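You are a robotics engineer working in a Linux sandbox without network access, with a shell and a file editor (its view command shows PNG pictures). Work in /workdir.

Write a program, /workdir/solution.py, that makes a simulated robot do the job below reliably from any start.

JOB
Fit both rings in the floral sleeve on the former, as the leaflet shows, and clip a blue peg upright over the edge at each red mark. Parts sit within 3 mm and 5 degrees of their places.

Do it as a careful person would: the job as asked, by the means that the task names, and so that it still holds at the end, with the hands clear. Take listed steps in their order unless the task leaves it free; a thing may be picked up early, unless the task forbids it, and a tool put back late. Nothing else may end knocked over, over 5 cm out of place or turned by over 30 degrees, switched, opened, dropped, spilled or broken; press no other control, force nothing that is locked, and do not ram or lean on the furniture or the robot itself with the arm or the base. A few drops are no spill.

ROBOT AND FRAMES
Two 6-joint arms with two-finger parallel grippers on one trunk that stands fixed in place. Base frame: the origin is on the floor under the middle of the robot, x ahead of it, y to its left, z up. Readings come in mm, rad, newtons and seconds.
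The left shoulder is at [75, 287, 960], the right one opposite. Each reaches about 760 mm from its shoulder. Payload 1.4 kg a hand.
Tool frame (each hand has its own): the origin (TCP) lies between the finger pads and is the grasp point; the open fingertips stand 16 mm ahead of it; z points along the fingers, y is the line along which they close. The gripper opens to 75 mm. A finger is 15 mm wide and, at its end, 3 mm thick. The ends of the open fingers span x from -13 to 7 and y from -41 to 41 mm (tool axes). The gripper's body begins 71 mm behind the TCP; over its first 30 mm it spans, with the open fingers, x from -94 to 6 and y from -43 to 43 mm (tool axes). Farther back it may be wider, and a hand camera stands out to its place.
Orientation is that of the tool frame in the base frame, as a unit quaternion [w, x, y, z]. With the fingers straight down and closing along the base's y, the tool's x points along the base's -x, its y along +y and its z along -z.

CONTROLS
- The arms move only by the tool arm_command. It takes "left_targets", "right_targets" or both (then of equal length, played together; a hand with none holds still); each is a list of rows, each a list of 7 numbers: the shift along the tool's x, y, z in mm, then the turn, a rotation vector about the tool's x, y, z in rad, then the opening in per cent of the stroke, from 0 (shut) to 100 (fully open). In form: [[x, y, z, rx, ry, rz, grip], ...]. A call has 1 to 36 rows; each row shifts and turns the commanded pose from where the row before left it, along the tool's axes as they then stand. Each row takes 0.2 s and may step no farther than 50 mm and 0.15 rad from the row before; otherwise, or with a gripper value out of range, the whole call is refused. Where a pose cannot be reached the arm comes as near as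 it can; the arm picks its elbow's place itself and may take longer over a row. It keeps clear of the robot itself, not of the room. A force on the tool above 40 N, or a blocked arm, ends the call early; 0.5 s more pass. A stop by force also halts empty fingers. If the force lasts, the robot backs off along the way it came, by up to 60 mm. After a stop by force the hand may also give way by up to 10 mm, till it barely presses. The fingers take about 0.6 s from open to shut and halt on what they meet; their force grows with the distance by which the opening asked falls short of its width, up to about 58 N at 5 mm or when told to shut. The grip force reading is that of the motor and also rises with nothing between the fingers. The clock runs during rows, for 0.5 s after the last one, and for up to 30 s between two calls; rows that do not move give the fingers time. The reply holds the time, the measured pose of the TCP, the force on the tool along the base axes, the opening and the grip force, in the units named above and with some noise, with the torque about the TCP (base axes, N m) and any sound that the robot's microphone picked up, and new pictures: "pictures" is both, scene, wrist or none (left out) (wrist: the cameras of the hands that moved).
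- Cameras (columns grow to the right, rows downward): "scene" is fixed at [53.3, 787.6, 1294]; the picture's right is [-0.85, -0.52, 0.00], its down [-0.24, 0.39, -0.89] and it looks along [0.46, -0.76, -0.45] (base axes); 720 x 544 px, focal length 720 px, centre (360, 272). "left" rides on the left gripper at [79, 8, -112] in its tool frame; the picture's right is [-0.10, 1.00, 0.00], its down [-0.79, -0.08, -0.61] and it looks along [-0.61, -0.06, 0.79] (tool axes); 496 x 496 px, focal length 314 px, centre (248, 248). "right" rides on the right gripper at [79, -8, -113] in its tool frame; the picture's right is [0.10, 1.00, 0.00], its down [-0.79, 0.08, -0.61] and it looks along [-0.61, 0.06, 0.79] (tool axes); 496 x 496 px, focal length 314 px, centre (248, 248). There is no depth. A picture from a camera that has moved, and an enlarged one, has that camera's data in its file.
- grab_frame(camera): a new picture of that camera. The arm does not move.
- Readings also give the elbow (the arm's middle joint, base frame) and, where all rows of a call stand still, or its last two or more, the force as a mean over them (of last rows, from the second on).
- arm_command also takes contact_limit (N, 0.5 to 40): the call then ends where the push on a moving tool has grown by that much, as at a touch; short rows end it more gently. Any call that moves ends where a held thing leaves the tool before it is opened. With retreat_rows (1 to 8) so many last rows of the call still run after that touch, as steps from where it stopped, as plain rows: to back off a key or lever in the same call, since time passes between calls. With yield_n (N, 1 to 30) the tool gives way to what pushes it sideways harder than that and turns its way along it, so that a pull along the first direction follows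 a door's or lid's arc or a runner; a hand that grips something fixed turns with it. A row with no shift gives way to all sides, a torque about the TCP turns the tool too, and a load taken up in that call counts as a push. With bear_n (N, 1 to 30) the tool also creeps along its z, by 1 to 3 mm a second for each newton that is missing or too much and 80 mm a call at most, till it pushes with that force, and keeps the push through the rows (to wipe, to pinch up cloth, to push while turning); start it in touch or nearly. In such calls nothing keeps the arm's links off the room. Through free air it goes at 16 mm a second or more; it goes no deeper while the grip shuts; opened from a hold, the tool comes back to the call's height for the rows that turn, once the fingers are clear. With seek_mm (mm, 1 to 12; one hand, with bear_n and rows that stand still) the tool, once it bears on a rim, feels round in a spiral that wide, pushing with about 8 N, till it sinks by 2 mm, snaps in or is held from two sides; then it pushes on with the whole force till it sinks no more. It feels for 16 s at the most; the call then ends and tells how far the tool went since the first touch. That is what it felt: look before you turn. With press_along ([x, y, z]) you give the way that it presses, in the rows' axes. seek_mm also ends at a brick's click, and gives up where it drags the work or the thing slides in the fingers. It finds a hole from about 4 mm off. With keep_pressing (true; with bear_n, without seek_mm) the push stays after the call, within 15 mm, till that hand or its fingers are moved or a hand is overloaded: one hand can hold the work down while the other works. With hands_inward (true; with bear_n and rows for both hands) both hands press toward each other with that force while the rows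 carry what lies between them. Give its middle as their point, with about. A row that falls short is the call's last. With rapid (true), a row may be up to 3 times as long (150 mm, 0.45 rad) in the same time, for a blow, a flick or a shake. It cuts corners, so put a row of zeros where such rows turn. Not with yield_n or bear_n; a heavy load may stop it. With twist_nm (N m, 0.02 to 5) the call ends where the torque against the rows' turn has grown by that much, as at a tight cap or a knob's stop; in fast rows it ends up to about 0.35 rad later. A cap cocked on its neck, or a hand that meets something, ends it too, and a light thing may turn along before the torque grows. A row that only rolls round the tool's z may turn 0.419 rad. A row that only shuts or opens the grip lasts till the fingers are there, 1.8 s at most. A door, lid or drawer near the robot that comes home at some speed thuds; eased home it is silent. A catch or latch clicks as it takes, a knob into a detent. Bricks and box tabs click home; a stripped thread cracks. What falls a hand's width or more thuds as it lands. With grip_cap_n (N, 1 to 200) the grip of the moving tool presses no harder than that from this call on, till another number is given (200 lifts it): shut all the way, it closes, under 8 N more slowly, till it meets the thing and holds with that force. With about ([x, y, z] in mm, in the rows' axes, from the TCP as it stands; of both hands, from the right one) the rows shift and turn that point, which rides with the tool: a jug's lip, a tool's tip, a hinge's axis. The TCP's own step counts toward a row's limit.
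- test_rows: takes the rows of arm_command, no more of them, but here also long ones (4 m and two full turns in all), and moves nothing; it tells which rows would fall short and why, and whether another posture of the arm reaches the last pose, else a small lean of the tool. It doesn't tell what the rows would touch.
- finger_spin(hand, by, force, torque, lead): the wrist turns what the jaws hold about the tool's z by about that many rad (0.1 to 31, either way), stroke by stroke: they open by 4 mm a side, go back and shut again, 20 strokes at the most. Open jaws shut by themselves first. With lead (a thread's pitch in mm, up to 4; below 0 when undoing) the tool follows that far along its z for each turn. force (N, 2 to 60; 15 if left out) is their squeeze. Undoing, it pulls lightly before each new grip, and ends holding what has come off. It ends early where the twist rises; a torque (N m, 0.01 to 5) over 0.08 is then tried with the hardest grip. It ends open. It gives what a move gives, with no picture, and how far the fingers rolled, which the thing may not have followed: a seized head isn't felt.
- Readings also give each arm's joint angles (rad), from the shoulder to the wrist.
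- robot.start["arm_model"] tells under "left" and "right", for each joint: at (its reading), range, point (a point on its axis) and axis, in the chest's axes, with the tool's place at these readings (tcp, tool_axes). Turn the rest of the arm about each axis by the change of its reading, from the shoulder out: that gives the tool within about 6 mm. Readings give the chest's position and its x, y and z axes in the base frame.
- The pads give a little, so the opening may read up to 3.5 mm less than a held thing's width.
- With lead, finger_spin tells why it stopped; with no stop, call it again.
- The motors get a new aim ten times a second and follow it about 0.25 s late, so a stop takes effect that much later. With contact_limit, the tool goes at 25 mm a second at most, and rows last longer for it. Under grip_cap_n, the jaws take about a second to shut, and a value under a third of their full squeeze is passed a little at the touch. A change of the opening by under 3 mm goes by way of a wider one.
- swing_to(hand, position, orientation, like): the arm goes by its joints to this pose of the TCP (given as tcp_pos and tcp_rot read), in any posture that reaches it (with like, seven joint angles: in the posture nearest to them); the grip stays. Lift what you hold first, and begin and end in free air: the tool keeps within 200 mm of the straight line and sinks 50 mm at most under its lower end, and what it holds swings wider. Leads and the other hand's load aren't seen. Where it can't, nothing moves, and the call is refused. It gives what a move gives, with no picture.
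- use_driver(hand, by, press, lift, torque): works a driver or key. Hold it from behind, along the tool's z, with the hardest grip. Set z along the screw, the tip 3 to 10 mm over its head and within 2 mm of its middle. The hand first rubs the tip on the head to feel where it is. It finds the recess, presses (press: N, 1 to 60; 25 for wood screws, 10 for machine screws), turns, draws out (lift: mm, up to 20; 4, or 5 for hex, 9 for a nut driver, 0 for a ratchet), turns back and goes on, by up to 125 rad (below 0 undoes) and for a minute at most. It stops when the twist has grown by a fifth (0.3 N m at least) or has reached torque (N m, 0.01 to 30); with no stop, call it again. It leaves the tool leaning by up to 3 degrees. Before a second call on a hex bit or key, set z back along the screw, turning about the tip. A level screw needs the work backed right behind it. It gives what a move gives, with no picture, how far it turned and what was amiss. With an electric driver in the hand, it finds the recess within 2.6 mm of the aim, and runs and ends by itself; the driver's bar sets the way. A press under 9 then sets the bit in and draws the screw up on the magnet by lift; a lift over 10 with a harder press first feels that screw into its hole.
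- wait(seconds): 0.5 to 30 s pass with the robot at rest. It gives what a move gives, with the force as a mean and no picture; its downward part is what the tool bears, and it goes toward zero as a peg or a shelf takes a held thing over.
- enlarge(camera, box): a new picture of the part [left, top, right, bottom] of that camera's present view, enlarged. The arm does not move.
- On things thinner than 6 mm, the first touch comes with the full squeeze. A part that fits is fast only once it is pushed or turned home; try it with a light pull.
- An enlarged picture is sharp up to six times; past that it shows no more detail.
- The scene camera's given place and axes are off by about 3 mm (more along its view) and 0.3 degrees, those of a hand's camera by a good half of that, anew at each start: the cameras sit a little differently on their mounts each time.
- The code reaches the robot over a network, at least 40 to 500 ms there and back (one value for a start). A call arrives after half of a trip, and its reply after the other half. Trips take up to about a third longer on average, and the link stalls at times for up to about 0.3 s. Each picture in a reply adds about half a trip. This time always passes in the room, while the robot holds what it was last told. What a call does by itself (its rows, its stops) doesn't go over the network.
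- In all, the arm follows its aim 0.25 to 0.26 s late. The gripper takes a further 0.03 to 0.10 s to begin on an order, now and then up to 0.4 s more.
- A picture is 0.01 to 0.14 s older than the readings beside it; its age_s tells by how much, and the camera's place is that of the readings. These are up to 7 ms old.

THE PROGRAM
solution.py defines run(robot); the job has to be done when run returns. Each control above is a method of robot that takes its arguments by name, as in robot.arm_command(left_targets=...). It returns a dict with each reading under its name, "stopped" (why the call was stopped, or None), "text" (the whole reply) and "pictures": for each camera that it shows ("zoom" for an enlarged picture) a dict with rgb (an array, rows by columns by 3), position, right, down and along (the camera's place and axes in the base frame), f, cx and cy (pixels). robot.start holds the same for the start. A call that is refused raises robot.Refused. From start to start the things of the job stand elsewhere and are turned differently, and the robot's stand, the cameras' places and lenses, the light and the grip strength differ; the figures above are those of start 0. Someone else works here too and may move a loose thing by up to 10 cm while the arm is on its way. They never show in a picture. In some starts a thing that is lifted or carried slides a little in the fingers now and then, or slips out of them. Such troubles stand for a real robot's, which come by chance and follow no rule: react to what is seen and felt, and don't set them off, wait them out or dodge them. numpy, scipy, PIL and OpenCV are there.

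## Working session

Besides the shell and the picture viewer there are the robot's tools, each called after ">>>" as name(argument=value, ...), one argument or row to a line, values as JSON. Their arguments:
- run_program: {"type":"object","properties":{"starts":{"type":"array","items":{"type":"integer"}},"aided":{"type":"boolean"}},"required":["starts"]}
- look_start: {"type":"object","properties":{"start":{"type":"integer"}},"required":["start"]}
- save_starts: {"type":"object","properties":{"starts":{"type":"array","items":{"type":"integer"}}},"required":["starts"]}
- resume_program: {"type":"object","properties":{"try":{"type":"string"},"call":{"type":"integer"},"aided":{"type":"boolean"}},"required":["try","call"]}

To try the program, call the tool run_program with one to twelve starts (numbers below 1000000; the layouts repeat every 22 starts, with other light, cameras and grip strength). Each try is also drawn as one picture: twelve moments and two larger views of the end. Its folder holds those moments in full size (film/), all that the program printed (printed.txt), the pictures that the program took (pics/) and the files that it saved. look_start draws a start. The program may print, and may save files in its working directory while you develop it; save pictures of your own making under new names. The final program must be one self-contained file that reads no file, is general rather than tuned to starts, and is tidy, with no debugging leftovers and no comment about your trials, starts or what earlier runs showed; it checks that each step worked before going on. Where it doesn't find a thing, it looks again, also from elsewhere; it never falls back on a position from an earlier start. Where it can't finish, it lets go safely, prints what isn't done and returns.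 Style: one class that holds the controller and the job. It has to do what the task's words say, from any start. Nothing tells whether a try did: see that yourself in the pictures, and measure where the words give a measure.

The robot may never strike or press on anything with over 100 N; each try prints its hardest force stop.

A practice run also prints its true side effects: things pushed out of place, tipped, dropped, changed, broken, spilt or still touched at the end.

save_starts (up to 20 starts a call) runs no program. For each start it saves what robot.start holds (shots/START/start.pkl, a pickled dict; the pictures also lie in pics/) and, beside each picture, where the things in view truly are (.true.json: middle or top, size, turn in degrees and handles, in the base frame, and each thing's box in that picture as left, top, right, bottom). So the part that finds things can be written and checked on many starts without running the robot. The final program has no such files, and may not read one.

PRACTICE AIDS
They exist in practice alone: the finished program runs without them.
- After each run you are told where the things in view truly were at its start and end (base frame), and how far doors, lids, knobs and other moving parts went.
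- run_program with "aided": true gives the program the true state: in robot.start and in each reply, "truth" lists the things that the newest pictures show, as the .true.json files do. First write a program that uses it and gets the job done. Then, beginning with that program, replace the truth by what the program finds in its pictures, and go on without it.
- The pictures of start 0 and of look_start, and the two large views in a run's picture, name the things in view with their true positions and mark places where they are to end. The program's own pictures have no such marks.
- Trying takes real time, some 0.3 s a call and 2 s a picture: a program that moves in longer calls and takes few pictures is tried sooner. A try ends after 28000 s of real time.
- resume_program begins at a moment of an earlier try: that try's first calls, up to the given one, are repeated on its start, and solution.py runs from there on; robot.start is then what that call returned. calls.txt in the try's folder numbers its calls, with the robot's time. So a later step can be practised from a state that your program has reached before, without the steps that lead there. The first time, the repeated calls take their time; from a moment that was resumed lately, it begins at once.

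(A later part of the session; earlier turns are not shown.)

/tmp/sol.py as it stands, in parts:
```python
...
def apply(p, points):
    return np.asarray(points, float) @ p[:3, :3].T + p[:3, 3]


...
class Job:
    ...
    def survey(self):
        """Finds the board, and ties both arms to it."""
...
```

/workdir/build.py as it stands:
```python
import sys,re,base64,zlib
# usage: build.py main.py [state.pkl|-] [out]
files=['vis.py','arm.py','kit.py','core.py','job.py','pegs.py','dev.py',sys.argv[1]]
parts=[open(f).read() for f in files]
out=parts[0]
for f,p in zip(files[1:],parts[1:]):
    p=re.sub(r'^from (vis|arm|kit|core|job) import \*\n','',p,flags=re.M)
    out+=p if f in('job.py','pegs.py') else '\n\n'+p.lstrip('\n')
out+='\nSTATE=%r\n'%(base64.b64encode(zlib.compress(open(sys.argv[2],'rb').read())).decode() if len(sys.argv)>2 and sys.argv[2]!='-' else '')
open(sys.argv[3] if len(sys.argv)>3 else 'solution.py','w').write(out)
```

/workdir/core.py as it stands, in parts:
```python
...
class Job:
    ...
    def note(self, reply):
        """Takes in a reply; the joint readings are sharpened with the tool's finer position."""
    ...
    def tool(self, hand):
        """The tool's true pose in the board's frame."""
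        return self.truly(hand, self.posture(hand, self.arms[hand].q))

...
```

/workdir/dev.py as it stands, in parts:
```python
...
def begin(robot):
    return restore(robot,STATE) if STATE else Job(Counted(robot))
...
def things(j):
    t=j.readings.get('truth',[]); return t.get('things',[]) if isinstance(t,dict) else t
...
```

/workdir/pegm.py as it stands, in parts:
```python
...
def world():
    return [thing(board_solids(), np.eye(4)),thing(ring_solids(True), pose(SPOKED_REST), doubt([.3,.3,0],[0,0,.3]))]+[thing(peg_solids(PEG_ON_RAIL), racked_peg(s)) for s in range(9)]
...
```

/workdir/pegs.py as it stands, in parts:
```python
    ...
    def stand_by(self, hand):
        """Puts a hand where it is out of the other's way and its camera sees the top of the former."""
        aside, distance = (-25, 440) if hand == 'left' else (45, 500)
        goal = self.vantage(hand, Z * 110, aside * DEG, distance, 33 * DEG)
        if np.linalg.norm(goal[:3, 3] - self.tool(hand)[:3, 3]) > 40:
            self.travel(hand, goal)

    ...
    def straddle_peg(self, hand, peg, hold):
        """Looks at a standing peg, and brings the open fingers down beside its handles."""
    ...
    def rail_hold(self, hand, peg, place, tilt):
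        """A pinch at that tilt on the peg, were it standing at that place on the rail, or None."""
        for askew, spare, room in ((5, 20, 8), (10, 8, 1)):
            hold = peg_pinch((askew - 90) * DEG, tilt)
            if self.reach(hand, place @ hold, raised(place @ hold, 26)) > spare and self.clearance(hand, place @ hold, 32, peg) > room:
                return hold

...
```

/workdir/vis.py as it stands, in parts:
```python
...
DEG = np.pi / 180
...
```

```bash
cd /workdir && cat > mg.py <<'E'
def run(robot):
    j=begin(robot); hand='right'; arm=j.arms[hand]
    j.survey(); j.stand_by('left')
    j.straddle_peg(hand,8,j.rail_hold(hand,8,j.world[8].pose,50*DEG))
    def call(ws,move=0,**o):
        rows=[[0,0,move*(-1)**k,0,0,0,round(float(w)/.75,3)] for k,w in enumerate(ws)]
        t=j.readings['time_s']; r=j.note(j.robot.arm_command(right_targets=rows,**o))
        p=np.array(r['right_tcp_pos']); lv=[x for x in things(j) if x['name']=='blue peg lever']
        a=min(lv,key=lambda x:np.linalg.norm(x['pivot']-apply(j.board,j.tool(hand)[:3,3])))['now'] if lv else None
        return f"{r['right_grip_width']}/{r['right_finger_force']:.0f}/{a}({r['time_s']-t-.5-.2*len(ws):.1f}){'!' if 'heard' in r else ''}"
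    for move,step,first in ((0,.25,5),(0,.5,5),(0,.125,6),(.3,.25,5)):
        out=[]
        for last in np.arange(6,9.6,max(step,.25)):
            call([20,0,0]); out.append(f'{last}:'+call([4]+list(np.arange(first,last+.01,step)),move))
        print(move,step,' '.join(out))
    call([20,0,0]); print('single',[f'{w}:'+call([w]) for w in [4,*np.arange(5,10,.25).tolist()]])
    call([20,0,0]); print('cap',[call([0],grip_cap_n=1+.01*k) for k in range(8)],[call([0]*10) for k in range(3)])
    print('cap ramp',[f'{w}:'+call([w]) for w in (3,5,6,7,7.5,8,8.5,9)])
    print(call([28],grip_cap_n=200))
E
python3 build.py mg.py
```

```text
(no output)
```

>>> run_program(
  starts=[3],
  aided=true,
)

```text
start 3: the program ran to its end; ended at 323 s after 165 calls; force stops 0; side effects: none; picture: runs/040_start3/film.png
truly, at the start (base frame, mm): plain ring middle [429.0, 235.0, 767.0], turned -90.0 degrees; floral sleeve middle [534.0, 80.0, 807.0], turned -90.0 degrees; spoked ring middle [529.0, -350.0, 773.0], turned -90.0 degrees; blue peg middle [362.0, -246.0, 806.0], turned 0.0 degrees; blue peg middle [362.0, -277.0, 806.0], turned 0.0 degrees; blue peg middle [362.0, -308.0, 806.0], turned 0.0 degrees; blue peg middle [362.0, -339.0, 806.0], turned 0.0 degrees; blue peg middle [362.0, -370.0, 806.0], turned 0.0 degrees; blue peg middle [362.0, -401.0, 806.0], turned 0.0 degrees; blue peg middle [362.0, -432.0, 806.0], turned 0.0 degrees; blue peg middle [362.0, -463.0, 806.0], turned 0.0 degrees; blue peg middle [362.0, -494.0, 806.0], turned 0.0 degrees; blue peg lever middle [354.0, -339.0, 803.0], turned to 9.7 degrees (shut 0.0, open 15.0); blue peg lever middle [354.0, -308.0, 803.0], turned to 9.7 degrees (shut 0.0, open 15.0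); blue peg lever middle [354.0, -370.0, 803.0], turned to 9.7 degrees (shut 0.0, open 15.0); blue peg lever middle [354.0, -277.0, 803.0], turned to 9.7 degrees (shut 0.0, open 15.0)
truly, at the end (base frame, mm): plain ring middle [429.0, 235.0, 767.0], turned -90.0 degrees; floral sleeve middle [534.0, 80.0, 807.0], turned -90.0 degrees; spoked ring middle [529.0, -350.0, 773.0], turned -90.0 degrees; blue peg middle [362.0, -246.0, 810.0], turned 180.0 degrees; blue peg middle [362.0, -277.0, 810.0], turned 180.0 degrees; blue peg middle [362.0, -308.0, 810.0], turned 180.0 degrees; blue peg middle [362.0, -339.0, 810.0], turned 180.0 degrees; blue peg middle [362.0, -370.0, 810.0], turned 180.0 degrees; blue peg middle [362.0, -401.0, 810.0], turned 180.0 degrees; blue peg middle [362.0, -432.0, 810.0], turned 180.0 degrees; blue peg middle [362.0, -463.0, 810.0], turned 180.0 degrees; blue peg middle [362.0, -500.0, 797.0], turned 88.0 degrees; blue peg lever middle [354.0, -463.0, 807.0], turned to 8.4 degrees (shut 0.0, open 15.0); blue peg lever middle [354.0, -500.0, 795.0], turned to 13.6 degrees (shut 0.0, open 15.0); blue peg lever middle [354.0, -432.0, 807.0], turned to 8.4 degrees (shut 0.0, open 15.0); blue peg lever middle [354.0, -401.0, 807.0], turned to 8.4 degrees (shut 0.0, open 15.0)
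truly, parts that move: blue peg lever turns from 0 (shut) to 15 (open) degrees: 9.7 at the start, 9.7 to 9.7 on the way, 9.7 at the end; blue peg lever turns from 0 (shut) to 15 (open) degrees: 9.7 at the start, 9.7 to 9.7 on the way, 9.7 at the end; blue peg lever turns from 0 (shut) to 15 (open) degrees: 9.7 at the start, 9.7 to 9.7 on the way, 9.7 at the end; blue peg lever turns from 0 (shut) to 15 (open) degrees: 9.7 at the start, 9.7 to 9.7 on the way, 9.7 at the end; blue peg lever turns from 0 (shut) to 15 (open) degrees: 9.7 at the start, 9.7 to 9.7 on the way, 9.7 at the end; blue peg lever turns from 0 (shut) to 15 (open) degrees: 9.7 at the start, 9.7 to 15 on the way, 12.6 at the end; blue peg lever turns from 0 (shut) to 15 (open) degrees: 9.7 at the start, 9.5 to 9.7 on the way, 9.5 at the end; blue peg lever turns from 0 (shut) to 15 (open) degrees: 9.7 at the start, 9.5 to 9.7 on the way, 9.5 at the end
0 0.25 6.0:7.3/12/12.6(0.5) 6.25:7.6/7/12.5(0.1) 6.5:7.4/8/12.6(-0.0) 6.75:7.4/8/12.5(0.1) 7.0:7.2/15/12.2(0.7) 7.25:8.4/5/11.3(0.6) 7.5:7.8/4/11.5(0.1) 7.75:7.6/5/11.6(0.1) 8.0:7.8/6/11.8(0.1) 8.25:7.2/5/11.7(0.3) 8.5:8.5/1/11.0(0.2) 8.75:8.3/2/11.1(0.1) 9.0:8.9/0/11.2(0.3) 9.25:7.8/2/11.3(0.6) 9.5:8.4/0/11.6(0.3)
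0 0.5 6.0:5.2/2/9.1(0.1) 6.5:6.0/0/9.1(0.1) 7.0:6.7/0/9.1(1.0) 7.5:6.5/0/9.1(0.0) 8.0:6.7/0/9.1(0.1) 8.5:9.1/0/9.0(0.8) 9.0:7.8/0/9.0(0.3) 9.5:8.2/0/9.0(0.3)
0 0.125 6.0:5.9/0/9.0(0.7) 6.25:5.9/0/9.0(0.3) 6.5:5.7/0/9.0(0.2) 6.75:5.9/0/8.9(0.3) 7.0:6.8/0/8.9(0.0) 7.25:6.4/0/8.9(0.1) 7.5:6.6/0/8.9(0.0) 7.75:7.1/0/8.9(0.3) 8.0:6.6/0/8.9(0.2) 8.25:6.5/0/8.9(0.1) 8.5:9.1/0/8.9(0.6) 8.75:6.5/0/8.9(0.1) 9.0:9.6/0/8.8(0.1) 9.25:7.8/0/8.8(0.3) 9.5:8.1/0/8.8(0.5)
0.3 0.25 6.0:6.1/0/8.8(0.3) 6.25:6.1/0/8.8(0.1) 6.5:6.0/0/8.8(0.2) 6.75:5.8/0/8.8(0.3) 7.0:6.0/0/8.8(0.5) 7.25:6.7/0/8.8(0.3) 7.5:6.1/0/8.8(0.1) 7.75:6.6/0/8.8(-0.0) 8.0:6.7/0/8.8(0.5) 8.25:6.9/0/8.7(0.0) 8.5:8.0/0/8.7(0.1) 8.75:8.4/0/8.7(0.0) 9.0:8.8/0/8.7(0.1) 9.25:8.0/0/8.7(0.1) 9.5:9.9/0/8.6(0.6)
single ['4:5.1/6/8.6(0.6)', '5.0:5.1/3/8.6(0.9)', '5.25:5.1/3/8.6(-0.0)', '5.5:5.1/3/8.6(0.1)', '5.75:5.1/3/8.6(0.1)', '6.0:6.4/0/8.6(0.1)', '6.25:6.4/0/8.6(0.1)', '6.5:6.4/0/8.6(-0.0)', '6.75:6.4/0/8.6(0.1)', '7.0:6.4/0/8.6(0.1)', '7.25:6.4/0/8.6(0.1)', '7.5:6.4/1/8.6(-0.0)', '7.75:6.4/0/8.6(0.1)', '8.0:6.4/0/8.6(0.1)', '8.25:6.4/1/8.6(0.1)', '8.5:8.9/0/8.5(0.5)', '8.75:8.9/0/8.5(0.1)', '9.0:8.9/0/8.5(0.1)', '9.25:8.9/0/8.5(0.1)', '9.5:8.9/0/8.5(0.1)', '9.75:8.9/0/8.5(-0.0)']
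cap ['5.2/4/8.5(0.8)', '5.2/5/8.5(0.2)', '5.2/5/8.5(0.1)', '5.2/5/8.5(-0.0)', '5.2/5/8.5(0.1)', '5.2/5/8.5(0.1)', '5.2/5/8.5(0.0)', '5.2/5/8.5(0.1)'] ['5.2/5/8.5(0.1)', '5.2/5/8.5(0.1)', '5.2/5/8.5(0.0)']
cap ramp ['3:5.2/5/8.5(0.2)', '5:5.2/5/8.5(0.6)', '6:6.3/1/8.5(0.5)', '7:6.3/1/8.4(0.1)', '7.5:6.3/0/8.4(0.1)', '8:7.8/0/8.4(0.6)', '8.5:7.8/0/8.4(0.1)', '9:7.8/0/8.4(-0.0)']
28.0/0/8.4(0.3)
```

```bash
cd /workdir && ls && wc -l vis.py arm.py kit.py core.py job.py pegs.py dev.py build.py m2.py && cat build.py m2.py && cat kit.py
```

```text
arm.py
base.py
build.py
core.py
couple.py
cr3.py
creep.py
creep2.py
cy.py
cz.py
dbg.py
dev.py
dry.py
dry1.py
e5.py
e6.py
e7.py
e8.py
e9.py
ea.py
eb.py
ed.py
em.py
ex2.py
exp1.py
exp2.py
exp3.py
exp4.py
fing.py
fing2.py
fing3.py
fing4.py
fm.pkl
fm.py
fm2.py
fr.py
gauge.py
geo.py
gp.pkl
gp1.py
gp2.py
j.py
jm.py
job.py
jt.py
kin.py
kit.py
leaf.py
lib.py
log.txt
m0.png
m1.png
m1.py
m2.py
m3.py
m4.py
m5.py
m6.py
m7.py
m8.py
m9.py
ma.py
mb.py
mc.py
md.py
me.py
mf.py
mg.py
mm.py
mont.py
montf.py
old
old2
old3
old4
old5
old6
old7
old8
pegm.py
pegs.py
pegz.py
pics
plot.py
r9.py
reach.py
reach2.py
reach3.py
replay.py
rl.py
runs
sa.py
sg1.py
sg2.py
sg3.py
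sg4.py
sg5.py
sg6.py
sg7.py
sg8.py
shots
solution.py
solution_018.py
sr.py
stalk.py
start0
still.py
summ.py
sv.py
t1.py
t2.py
t3.py
t4.py
t5.py
t6.py
t7.py
tl.py
toy
turnreach.py
vis.py
   507 vis.py
    68 arm.py
   133 kit.py
   478 core.py
   365 job.py
   346 pegs.py
   118 dev.py
    10 build.py
     2 m2.py
  2027 total
import sys,re,base64,zlib
# usage: build.py main.py [state.pkl|-] [out]
files=['vis.py','arm.py','kit.py','core.py','job.py','pegs.py','dev.py',sys.argv[1]]
parts=[open(f).read() for f in files]
out=parts[0]
for f,p in zip(files[1:],parts[1:]):
    p=re.sub(r'^from (vis|arm|kit|core|job) import \*\n','',p,flags=re.M)
    out+=p if f in('job.py','pegs.py') else '\n\n'+p.lstrip('\n')
out+='\nSTATE=%r\n'%(base64.b64encode(zlib.compress(open(sys.argv[2],'rb').read())).decode() if len(sys.argv)>2 and sys.argv[2]!='-' else '')
open(sys.argv[3] if len(sys.argv)>3 else 'solution.py','w').write(out)
def run(robot):
    begin(robot).run()
from arm import *
from itertools import product

# ---------------------------------------------------------------- the kit
# The board's frame lies on its top face, in the middle of the former's nest. Lengths are in mm.

RING = 71.5                      # radius of both rings, to the middle of the wire
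SLEEVE, SLEEVE_HEIGHT = 75.0, 110.0
LEDGE, STEP_TOP, POST_TOP = 22.0, 30.0, 135.2
RIM = LEDGE + SLEEVE_HEIGHT
HUB, HUB_TOP = 20.0, 12.5
MARKS = (20 + 40 * np.arange(9)) * DEG
PLAIN_REST, SLEEVE_REST, SPOKED_REST = np.array([[-105, 345, 15.5], [0, 190, 0], [-5, -240, 15.5]])
PEG_SLOTS = [np.array([-175.2, -136.0 - 31 * k, 57.0]) for k in range(9)]
PEG_JAW, PEG_HANDLE = 40.0, 33.0               # from the pivot to either end
PEG_ON_RAIL, PEG_CLIPPED, PEG_OPEN = np.array([9.7, 11, 14.7]) * DEG    # angles between its halves
PEG_RISE = 25.0                                # from the clipped edge up to the pivot
PEG_CREEP = 0.15                               # how far a peg rides up while one more is fitted
RAIL_END = -400.0                              # the last place for a peg along the rail
POST_WIDTH = 17.5
SEAT = 130.4                                   # height of the spoked ring's wire in the notches
HOME = {'plain': LEDGE + 1.5, 'sleeve': LEDGE, 'spoked': SEAT}    # heights at which the parts lie on the former
CORNER = np.array([6.5, 0, 16.0])              # the lowest point of leaning fingers, in the tool's frame


def board_solids():
    solids = [block([-55, 0, -6], [320, 860, 12], pitch=10), block([-177.3, -260, 16], [4.2, 300, 32], pitch=8)]
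    solids += [block([94, 0, 3], [10, 39.6, 6], pose(yaw=k * np.pi / 2)) for k in range(4)]
    for side in (-1, 1):
        solids += [block([x, y + 35 * side, 6.8], [159.6, 7.8, 13.6], pitch=6) for x, y, _ in (PLAIN_REST, SPOKED_REST)]
        solids.append(block([-177.8, -260 + 154 * side, 20], [19.6, 7.6, 40], pitch=3))
    return solids


def former_solids():
    solids = [drum(0, LEDGE - 1.2, 87.9), drum(LEDGE, STEP_TOP, 69, 66.2)]
    for k in range(3):
        place = pose(yaw=k * 120 * DEG)
        solids.append(block([42, 0, 76.5], [9.4, POST_WIDTH, 93], place))
        for side in (-1, 1):
            horn = [(0, 123), (0, 128), (7.1, POST_TOP), (8.75, POST_TOP), (8.75, 123)]
            solids.append(hull(apply(place, [[x, side * y, z] for y, z in horn for x in (37.3, 46.7)]), pitch=3))
    return solids


def ring_solids(spoked):
    """A ring about the middle of its wire; the spoked one has a hub and red marks."""
    angles = np.arange(0, 360, 2.5) * DEG
    if not spoked:
        return [wire(RING * spoke(angles), spoke(angles + np.pi / 2))]
    angles = angles[np.abs(wrap(angles - MARKS[0], 40 * DEG)) > 5.5 * DEG]
    solids = [wire(RING * spoke(angles), spoke(angles + np.pi / 2)), drum(-1.5, HUB_TOP, HUB, pitch=3)]
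    for side in (-1, 1):
        solids.append(paint(RING * spoke(MARKS + side * 4.3 * DEG), side * spoke(MARKS + np.pi / 2)))
    radii = np.arange(23, 69, 3.0)[:, None]
    solids += [wire(radii * way, 0 * radii + way) for way in spoke(np.arange(3) * 120 * DEG)]
    return solids


def sleeve_solids():
    """The sleeve about the middle of its lower edge."""
    return [drum(0, SLEEVE_HEIGHT, SLEEVE - 0.2, hollow=True, pitch=3)]


def peg_solids(gape):
    """A peg about its pivot: z up along the line between its halves, x across them."""
    half = [(0.2, 5 - PEG_JAW), (3.1, 0.4 - PEG_JAW), (4.7, 0.4 - PEG_JAW), (6, 3 - PEG_JAW), (6, PEG_HANDLE),
            (4.2, PEG_HANDLE), (0.2, 0)]
    corners = np.array([[x, y, z] for x, z in half for y in (-4.5, 4.5)]) @ turn(Y * -gape / 2).T
    return [hull(corners * [side, 1, 1], BLUE, 4.0, creases=False, least=3) for side in (-1, 1)]


def racked_peg(slot):
    return pose(PEG_SLOTS[slot], turn(Y * PEG_ON_RAIL / 2))


def hand_body(width, mount):
    """The fingers, the gripper, the wrist and the camera on its stalk as solids, in the tool's frame."""
    stalk = np.array([[-44, 0, -123], apply(mount, -12.5 * Z)])[:, None] + list(product((0,), (-6, 6), (-6, 6)))
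    solids = [block((-44, 0, -79), (100, 86, 44), pitch=10), block((-44, 0, -170), (76, 76, 140), pitch=15),
              block(-12.5 * Z, (25, 25, 25), mount, pitch=8), hull(stalk.reshape(-1, 3), pitch=15)]
    tip = list(product((6.5, -10), (0, 4), (16,)))
    neck = list(product((6.5, -31), (0, 8), (-10,)))
    root = list(product((12, -66), (0, 22), (-58,))) + list(product((6,), (0, 22), (-71,)))
    for side in (-1, 1):
        for part in (tip + neck, neck + root):
            solids.append(hull((np.array(part) + Y * width / 2) * [1, side, 1], pitch=10))
    return solids


def hand_solids(width):
    """What a hand hides from a camera, in the tool's frame."""
    solids = [block([-42, 0, -82], [106, 130, 62], drawn=False), block([-44, 0, -200], [70, 70, 180], drawn=False)]
    tip = [(4.5, -1, 16.5), (-9, -1, 16.5), (4.5, 5.5, 16.5), (-9, 5.5, 16.5)]
    neck = [(6.5, -1, -10), (-31, -1, -10), (6.5, 8.5, -10), (-31, 8.5, -10)]
    root = [(13, -1, -58), (-66, -1, -58), (13, 23, -58), (-66, 23, -58)]
    for side in (-1, 1):
        for part in (tip + neck, neck + root):
            solids.append(hull([[x, side * (width / 2 + y), z] for x, y, z in part], drawn=False))
    return solids


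def finger_contours(width):
    """The fingers' outline as their own camera sees it, in the tool's frame."""
    pieces = [((-9.8, 0.6, 13.4), (-22.8, 0.85, -1.6), -Y), ((-22.8, 0.85, -1.6), (-45, 1.65, -31.8), -Y),
              ((3.2, 5.1, 13.4), (5.2, 7.1, -7.6), Y), ((6.2, 7.7, -13.6), (10.2, 17, -46.6), Y),
              ((3.2, -0.2, 14.9), (-8.8, 0.4, 14.9), Z - Y)]
    return [contour((a + Y * width / 2) * mirror, (b + Y * width / 2) * mirror, out * mirror, DARK)
            for a, b, out in pieces for mirror in ([1, 1, 1], [1, -1, 1])]


def pinch(point, heading, tilt):
    """The tool's pose with the fingers' lowest corner at the point."""
    return pose(point, tool_axes(heading, tilt)) @ pose(-CORNER)


def rim_pinch(radius, height, depth, heading, tilt):
    """A pinch across a round edge, that deep, with the edge's middle to the left of the fingers."""
    ahead = depth * (1 / np.tan(max(84 * DEG - tilt, 0.2)) - 1 / np.tan(max(tilt, 0.5))) / 2
    point = radius * spoke(heading - np.pi / 2) + ahead * spoke(heading) + Z * (height - depth)
    return pinch(point, heading, tilt)


def peg_pinch(heading, tilt):
    """A pinch on a peg's handles, so high that the fingers pass over the next peg on the rail."""
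    ahead = np.interp(tilt / DEG, (40, 66), (0, 4.5))
    return pinch(Z * np.clip(34.5 - 26.5 / np.tan(tilt), 19, 23) + ahead * spoke(heading), heading, tilt)


def post_pinch(angle, tilt):
    """A pinch on the sides of the post at that bearing, with the fingers clear of the spoked ring."""
    radius = 31 + 13 * np.cos(tilt)
    return pinch(radius * spoke(angle) + Z * (RIM - min(14, (68 - radius) / np.tan(tilt) - 5.5)), angle + np.pi, tilt)
```

```bash
cd /workdir && cat pegs.py
```

```text
    # ------------------------------------------------------------ turning the former

    def stand_by(self, hand):
        """Puts a hand where it is out of the other's way and its camera sees the top of the former."""
        aside, distance = (-25, 440) if hand == 'left' else (45, 500)
        goal = self.vantage(hand, Z * 110, aside * DEG, distance, 33 * DEG)
        if np.linalg.norm(goal[:3, 3] - self.tool(hand)[:3, 3]) > 40:
            self.travel(hand, goal)

    def post_tilt(self, hand, *angles):
        return self.best_tilt(hand, lambda tilt: [raised(post_pinch(a, tilt), 10) for a in angles], 42, 70)

    def turn_former(self, hand, post, goal):
        """Turns the former by one of its posts, till that post stands at the goal's bearing."""
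        self.stand_by(other(hand))
        if self.turning:
            self.find_turn(other(hand))
        for _ in range(3):
            begin = yaw_of(self.world['former'].pose) + post * 120 * DEG
            angle = wrap(goal - begin)
            if abs(angle) < 5 * DEG:
                return
            tilt = self.post_tilt(hand, begin, goal).tilt
            self.debug('turn', hand, post, begin / DEG, goal / DEG, tilt / DEG)

            def grasp(turned=0.0):
                return self.world['former'].pose @ post_pinch(post * 120 * DEG + turned, tilt)

            self.arms[hand].grip = 100 * 33 / STROKE
            self.travel(hand, self.lifted(hand, grasp(), 28))
            self.look(hand)
            axes = turn(Z * begin)
            if not self.settle(hand, self.hover(hand, grasp(), 23), spread([3, 2, 5], 1.3), CORNER, axes):
                raise Trouble('the fingers do not line up with the post')
            self.sink(hand, raised(grasp(), 0.5), CORNER)
            if not self.settle(hand, raised(grasp(), 0.5), spread([3, 2.5, 2], 2.2), CORNER, axes, tries=3):
                raise Trouble('the fingers do not get down beside the post')
            arc = np.linspace(0, angle + 2.5 * DEG * np.sign(angle), int(abs(angle) / (6.5 * DEG)) + 2)
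            way_points = self.straight(hand, self.tool(hand), *[raised(grasp(turned), -3) for turned in arc[1:]])
            self.set_grip(hand, 0)
            self.check_grip(hand, 'post', POST_WIDTH - 2.5, POST_WIDTH + 2.5)
            self.turning = angle
            self.follow(hand, way_points, 42, pause=1, opening=33)
            self.rise(hand, 30)
            self.find_turn(other(hand))
        raise Trouble('the former does not turn')

    def find_turn(self, hand):
        """Measures how far the former has turned, and checks that all on it has come along."""
        parts = ('former', 'sleeve', 'spoked')
        before = {name: self.world[name] for name in (*parts, *self.clipped.values())}

        def suppose(angle, unsure):
            motion = about(before['former'].pose[:3, 3], Z * angle)
            for name, item in before.items():
                more = doubt([1.2, 1.2, 0], [0, 0, unsure * (name != 'sleeve')])
                self.world[name] = moved(item, motion @ item.pose, item.doubt + more)

        view, best = self.snap(hand, Z * 100, 270), None
        for angle in np.linspace(self.turning, 0, int(abs(self.turning) / (12 * DEG)) + 2):
            suppose(angle, 3.5)
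            trial = self.match(hand, view, self.camera(hand), {name: self.world[name] for name in ('board', *parts)})
            self.debug_look(hand, view, trial)
            if best is None or trial.score > best.score:
                best = trial
            if found(trial.things['former'], 0.8) and found(trial.things['spoked'], 0.8):
                break
        suppose(wrap(yaw_of(best.things['former'].pose) - yaw_of(before['former'].pose)), 1.5)
        self.turning = 0
        self.look(hand, view=view)
        self.debug('turned', 'former', self.world['former'].pose[:3, 3], yaw_of(self.world['former'].pose) / DEG, yaw_of(self.world['spoked'].pose) / DEG)
        self.check_seats()

    def check_seats(self):
        """Stops the work where the spoked ring or the sleeve has left its seat."""
        for name in ('spoked', 'sleeve'):
            if not self.in_place(name, 9, 6) and self.world[name].seen > 100:
                raise Trouble(f'the {NAMES[name]} has left its seat')

    # ------------------------------------------------------------ the pegs

    def peg_place(self, mark, lean=PEG_CLIPPED / 2):
        """The pose of a peg whose jaws close evenly on the ring and the sleeve at that mark.

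        At the usual lean its outer half stands upright against the sleeve. Pegs creep upward while the shade
        is handled, so the place lies the lower the more pegs are still to come.
        """
        ring, sleeve = self.world['spoked'].pose, self.world['sleeve'].pose
        angle = yaw_of(ring) + MARKS[mark]
        rim = apply(sleeve, SLEEVE * spoke(angle - yaw_of(sleeve)) + Z * SLEEVE_HEIGHT)
        wall = min((rim - ring[:3, 3]) @ spoke(angle), SLEEVE)
        pivot = ring[:3, 3] * [1, 1, 0] + ((wall + RING - WIRE) / 2 + PEG_RISE * lean) * spoke(angle)
        height = (RIM + rim[2]) / 2 + PEG_RISE - PEG_CREEP * (len(MARKS) - len(self.clipped))
        return pose(pivot + Z * height, turn(Z * angle) @ turn(Y * lean))

    def peg_aim(self, mark):
        """Where a peg is let go: it leans out a little as it bites."""
        return raised(self.peg_place(mark, 4 * DEG), 0.2)

    def peg_tilt(self, hand, angle):
        """The tilt with which that hand best clips a peg on at that bearing."""
        place = pose(SLEEVE * spoke(angle) + Z * (RIM + PEG_RISE + 22), turn(Z * angle) @ turn(Y * PEG_ON_RAIL / 2))
        rack = [racked_peg(2) @ pose(yaw=10 * DEG)] if hand == 'left' else []
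        return self.best_tilt(hand, lambda tilt: [p @ peg_pinch(-np.pi / 2, tilt) for p in [place] + rack], 36, 72)

    def straddle_peg(self, hand, peg, hold):
        """Looks at a standing peg, and brings the open fingers down beside its handles."""
        self.arms[hand].grip = 100 * 32 / STROKE
        grasp = self.world[peg].pose @ hold
        hover = next((z for z in (22, 34, 46) if self.clearance(hand, raised(grasp, z), 32, peg) > 10), 58)
        self.travel(hand, self.lifted(hand, grasp, hover))
        for unsure in (doubt([0.3, 0.6, 1.2], 0.5), doubt([1, 6, 3], [5, 2, 2])):
            self.world[peg].doubt = self.world[peg].doubt + unsure
            self.look(hand)
            if found(self.world[peg], 0.45, 15):
                break
        else:
            raise Trouble('a peg is not in its place')
        rest = self.world[peg].pose
        self.go(hand, raised(rest @ hold, 14), raised(rest @ hold, 1), pace=12)
        self.settle(hand, rest @ hold, spread([2, 1.5, 1.3], 1.5), CORNER, rest[:3, :3])

    def lift_peg(self, hand, peg, hold, height):
        """Pinches a standing peg's handles, which opens its jaws, and lifts it by that height."""
        self.straddle_peg(hand, peg, hold)
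        tool = self.tool(hand)
        self.rise(hand, height, shut=True)
        self.check_grip(hand, peg, 3, 10)
        held = inv(tool) @ self.world[peg].pose
        held = about(CORNER, np.cross(held[:3, 0], Y * np.sign(held[1, 0]))) @ held
        held[1, 3] = 0
        self.hold(hand, peg, thing(peg_solids(PEG_OPEN), held), doubt(0.25, 0.2), doubt([3.5, 0.3, 3.5], [1, 6, 1]), tool)

    def release_peg(self, hand):
        """Lets the held peg's jaws close on the edge, and lifts the fingers clear."""
        peg = self.arms[hand].held
        self.let_go(hand, 28)
        self.world[peg] = thing(peg_solids(PEG_CLIPPED), self.world[peg].pose,
                                doubt([1.2, 1.2, 1.8], 2.5), doubt([0.2, 0.2, 0.3], 0.25))
        self.rise(hand, 24)

    def rail_hold(self, hand, peg, place, tilt):
        """A pinch at that tilt on the peg, were it standing at that place on the rail, or None."""
        for askew, spare, room in ((5, 20, 8), (10, 8, 1)):
            hold = peg_pinch((askew - 90) * DEG, tilt)
            if self.reach(hand, place @ hold, raised(place @ hold, 26)) > spare and self.clearance(hand, place @ hold, 32, peg) > room:
                return hold

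    def slide_peg(self, hand, peg, tilt):
        """Slides a peg along the rail to where the fingers can take it at that tilt."""
        start = self.world[peg].pose
        places = (pose([PEG_SLOTS[0][0], y, PEG_SLOTS[0][2]], racked_peg(0)[:3, :3])
                  for y in np.arange(RAIL_END, start[1, 3], 15.0)[::-1])
        places = [place for place in places if self.rail_hold(hand, peg, place, tilt) is not None][:3]
        if not places:
            raise Trouble('a peg cannot be taken from the rail')
        holds = [peg_pinch(heading * DEG, lean * DEG) for heading in (-85, 85) for lean in (40, 30, 20, 10)]
        hold = max(holds, key=lambda h: min(30, self.reach(hand, raised(start @ h, 22), places[-1] @ h)))
        self.debug('slide', peg, start[1, 3], places[-1][1, 3], bearing(hold[:3, 2]) / DEG, np.arccos(-hold[2, 2]) / DEG)
        self.straddle_peg(hand, peg, hold)
        held = inv(self.tool(hand)) @ self.world[peg].pose
        self.go(hand, raised(self.tool(hand), 2), raised(places[-1] @ inv(held), 1), pace=25, shut=True, pause=2, opening=28)
        place = pose([places[-1][0, 3], *(self.tool(hand) @ held)[1:3, 3]], places[-1][:3, :3])
        self.debug('slid to', place[:3, 3] - places[-1][:3, 3])
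        self.world[peg] = moved(self.world[peg], place, doubt([0.3, 2.5, 2], [3, 0.5, 0.5]))
        self.rise(hand, 24)

    def fetch_peg(self, hand, tilt):
        """Takes a peg off the rail: the left hand from the left end of the row, the right from the right end."""
        if not self.racked:
            raise Trouble('no peg is left on the rail')
        peg = (max if hand == 'left' else min)(self.racked, key=lambda name: self.world[name].pose[1, 3])
        if self.rail_hold(hand, peg, self.world[peg].pose, tilt) is None:
            self.slide_peg(hand, peg, tilt)
        hold = self.rail_hold(hand, peg, self.world[peg].pose, tilt)
        if hold is None:
            raise Trouble('a peg cannot be taken from the rail')
        self.debug('fetch', hand, peg, tilt / DEG, bearing(hold[:3, 2]) / DEG)
        self.lift_peg(hand, peg, hold, 26)
        self.racked.remove(peg)

    def peg_stage(self, hand, mark, height=0):
        """The tool's pose with the held peg where it is let go, or hovering so high over that."""
        goal = self.peg_aim(mark) @ inv(self.arms[hand].load.pose)
        return self.hover(hand, goal, height) if height else goal

    def bring_peg(self, hand, mark, height=22):
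        """Carries the held peg to a mark, and watches and corrects it till its open jaws stand just over the edge."""
        arm = self.arms[hand]
        jaws, within = pose(-Z * 30), spread([1.2, 1.7, 4], [1.8, 1.8, 3])
        middle = self.peg_place(mark)[:3, 3] * [0.5, 0.5, 0.9]
        self.travel(hand, self.lifted(hand, self.peg_stage(hand, mark), 34))
        self.unsure_hold(hand, 1.5, 2.0)
        self.watch(hand, middle, 200)
        self.go(hand, self.peg_stage(hand, mark, height), pace=8)
        for attempt in range(7):
            self.settle(hand, self.peg_stage(hand, mark, height), 0.8 * within, (arm.load.pose @ jaws)[:3, 3],
                        self.peg_aim(mark)[:3, :3], tries=4)
            self.watch(hand, middle, 200, own=attempt % 2 == 0)
            error = offset(inv(self.peg_stage(hand, mark, height) @ arm.load.pose) @ self.carried(hand).pose @ jaws, jaws)
            self.debug('peg error', height, error[:3], error[3:] / DEG)
            if (np.abs(error) < within * (1 + attempt / 8)).all():
                return
        raise Trouble('a peg does not line up')

    def seat_peg(self, hand, mark, lined_up):
        """Lowers the held peg's open jaws astride the edge; where they end amiss, lifts them a little and does it anew."""
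        point, axes = apply(self.arms[hand].load.pose, -Z * 8), self.peg_aim(mark)[:3, :3]
        for attempt in range(5):
            if attempt:
                self.go(hand, self.peg_stage(hand, mark, 8), pace=8)
            if attempt or not lined_up:
                self.settle(hand, self.peg_stage(hand, mark, 8), spread([2.2, 1.5, 5], [1.8, 2.5, 3.5]), point, axes, tries=2)
            error = self.sink(hand, self.peg_stage(hand, mark), point) @ axes
            if abs(error[0]) < 3 and np.hypot(*error[1:]) < 1.9 + 0.25 * attempt:
                return
        raise Trouble('a peg does not get down over the edge')

    def peg_sits(self, mark, shift=2.4, lean=4.0):
        """Whether the peg at that mark was last seen upright at its place."""
        peg = self.world[self.clipped[mark]]
        error = offset(inv(self.peg_place(mark)) @ peg.pose, np.eye(4))
        self.debug('peg placed', mark, error[:3], error[3:] / DEG, peg.seen, peg.share)
        return np.linalg.norm(error[:3]) < shift and np.linalg.norm(error[3:5]) < lean * DEG

    def clip_peg(self, hand, mark):
        """Clips a peg from the rail over the edge at a mark, and sets it right where it is not."""
        arm = self.arms[hand]
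        tilt = self.peg_tilt(hand, yaw_of(self.peg_place(mark))).tilt
        self.stand_by(other(hand))
        for _ in range(3):
            new = mark not in self.clipped
            if new:
                if arm.held is None:
                    self.fetch_peg(hand, tilt)
                self.bring_peg(hand, mark)
            else:
                self.lift_peg(hand, self.clipped[mark], peg_pinch(-np.pi / 2, tilt), 8)
                del self.clipped[mark]
            self.seat_peg(hand, mark, lined_up=new)
            peg = self.clipped[mark] = arm.held
            self.release_peg(hand)
            self.look(other(hand), Z * 105, 270)
            seen = found(self.world[peg], 0.55)
            self.look(hand)
            self.check_seats()
            if not seen and not found(self.world[peg], 0.55):
                raise Trouble('a peg did not stay on the edge')
            if self.peg_sits(mark):
                return

    def plan_pegs(self):
        """The bearings at which the right and the left hand stop turning each post, and the hand for the peg before it."""
        def post(hand, angle):
            return self.post_tilt(hand, angle).cost

        def peg(hand, angle):
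            return self.peg_tilt(hand, angle).cost

        def strain(*costs):
            return max(costs) + 0.1 * sum(costs)

        last = min(np.array([120, 125]) * DEG, key=lambda a: 8 * (a > 121 * DEG) + strain(
            post('left', a), post('right', a + 120 * DEG), peg('right', a + 20 * DEG), min(peg(h, a - 20 * DEG) for h in HANDS)))
        half = min(np.arange(160, 201, 10) * DEG, key=lambda a: strain(post('left', a), post('right', a), peg('right', a - 60 * DEG)))
        return half, last, min(HANDS, key=lambda hand: peg(hand, last - 20 * DEG))

    # ------------------------------------------------------------ the job

    def steps(self):
        """The leaflet's steps. The former is turned to bring each mark within reach, and ends as it stood."""
        for step in (self.survey, self.fit_plain_ring, self.fit_sleeve, self.fit_spoked_ring):
            yield step,
        half, last, hand = self.plan_pegs()
        self.debug('plan', half / DEG, last / DEG, hand)
        for post in (2, 0, 1):
            yield self.turn_former, 'right', post, half
            yield self.clip_peg, 'right', (3 * post - 2) % 9
            yield self.turn_former, 'left', post, last
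            yield self.clip_peg, hand, (3 * post - 1) % 9
            yield self.clip_peg, 'right', 3 * post

    def recover(self):
        """After a step has failed: finds out what the hands still hold, and lifts them clear."""
        for hand, arm in self.arms.items():
            if arm.held is not None and self.width(hand) < 0.45 * arm.held_width:
                self.debug('LOST', hand, arm.held, self.carried(hand).pose[:3, 3])
                name = arm.held
                self.let_go(hand, 20)
                self.racked.discard(name)
                if name not in NAMES:
                    del self.world[name]
            elif arm.held is None and arm.grip == 0:
                self.set_grip(hand, min(self.width(hand) + 14, STROKE))
            if arm.sightings and self.clearance(hand, self.tool(hand), self.width(hand)) < 25:
                self.rise(hand, 20)
                self.go(hand, self.lifted(hand, self.tool(hand), 35), pace=20)

    def attempt(self, step, *arguments):
        """Does a step; where it fails, recovers and does it anew."""
        for tries_left in (3, 2, 1, 0):
            try:
                return step(*arguments)
            except (Trouble, self.robot.Refused) as trouble:
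                print(f'{step.__name__}: {trouble}')
                self.debug('TROUBLE', trouble)
                self.recover()
                if not tries_left:
                    raise

    def withdraw(self):
        """Puts back whatever a hand still holds, and takes the hands away from the work."""
        for hand, arm in self.arms.items():
            if arm.held is not None:
                self.travel(hand, self.lifted(hand, arm.origin, 40))
                self.settle(hand, raised(arm.origin, 30), spread([1.5, 1.5, 4], 1.5), CORNER)
                self.descend(hand, arm.origin, spread(2, 2), np.eye(3))
                self.let_go(hand, arm.held_width + 14)
                self.rise(hand, 30)
            if arm.sightings:
                self.stand_by(hand)

    def undone(self):
        """What is not done, after a last look with both cameras."""
        if 'spoked' in self.fitted:
            for hand in HANDS:
                self.look(hand, Z * 105, 270)
            self.fitted -= {name for name in ('sleeve', 'spoked') if not self.in_place(name, 3, 5)}
        amiss = [f'the {NAMES[name]} is not in its place' for name in HOME if name not in self.fitted]
        amiss += [f'the peg at mark {mark + 1} sits amiss' for mark in self.clipped if not self.peg_sits(mark, 3, 5)]
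        return amiss + [f'mark {mark + 1} has no peg' for mark in range(9) if mark not in self.clipped]

    def run(self):
        try:
            for step in self.steps():
                self.debug_step(step)
                self.attempt(*step)
        except (Trouble, self.robot.Refused):
            print('The job is given up.')
        try:
            self.attempt(self.withdraw)
        except (Trouble, self.robot.Refused):
            print('The hands could not be withdrawn.')
        amiss = self.undone()
        print('Not done: ' + '; '.join(amiss) + '.' if amiss else 'Done.')
```

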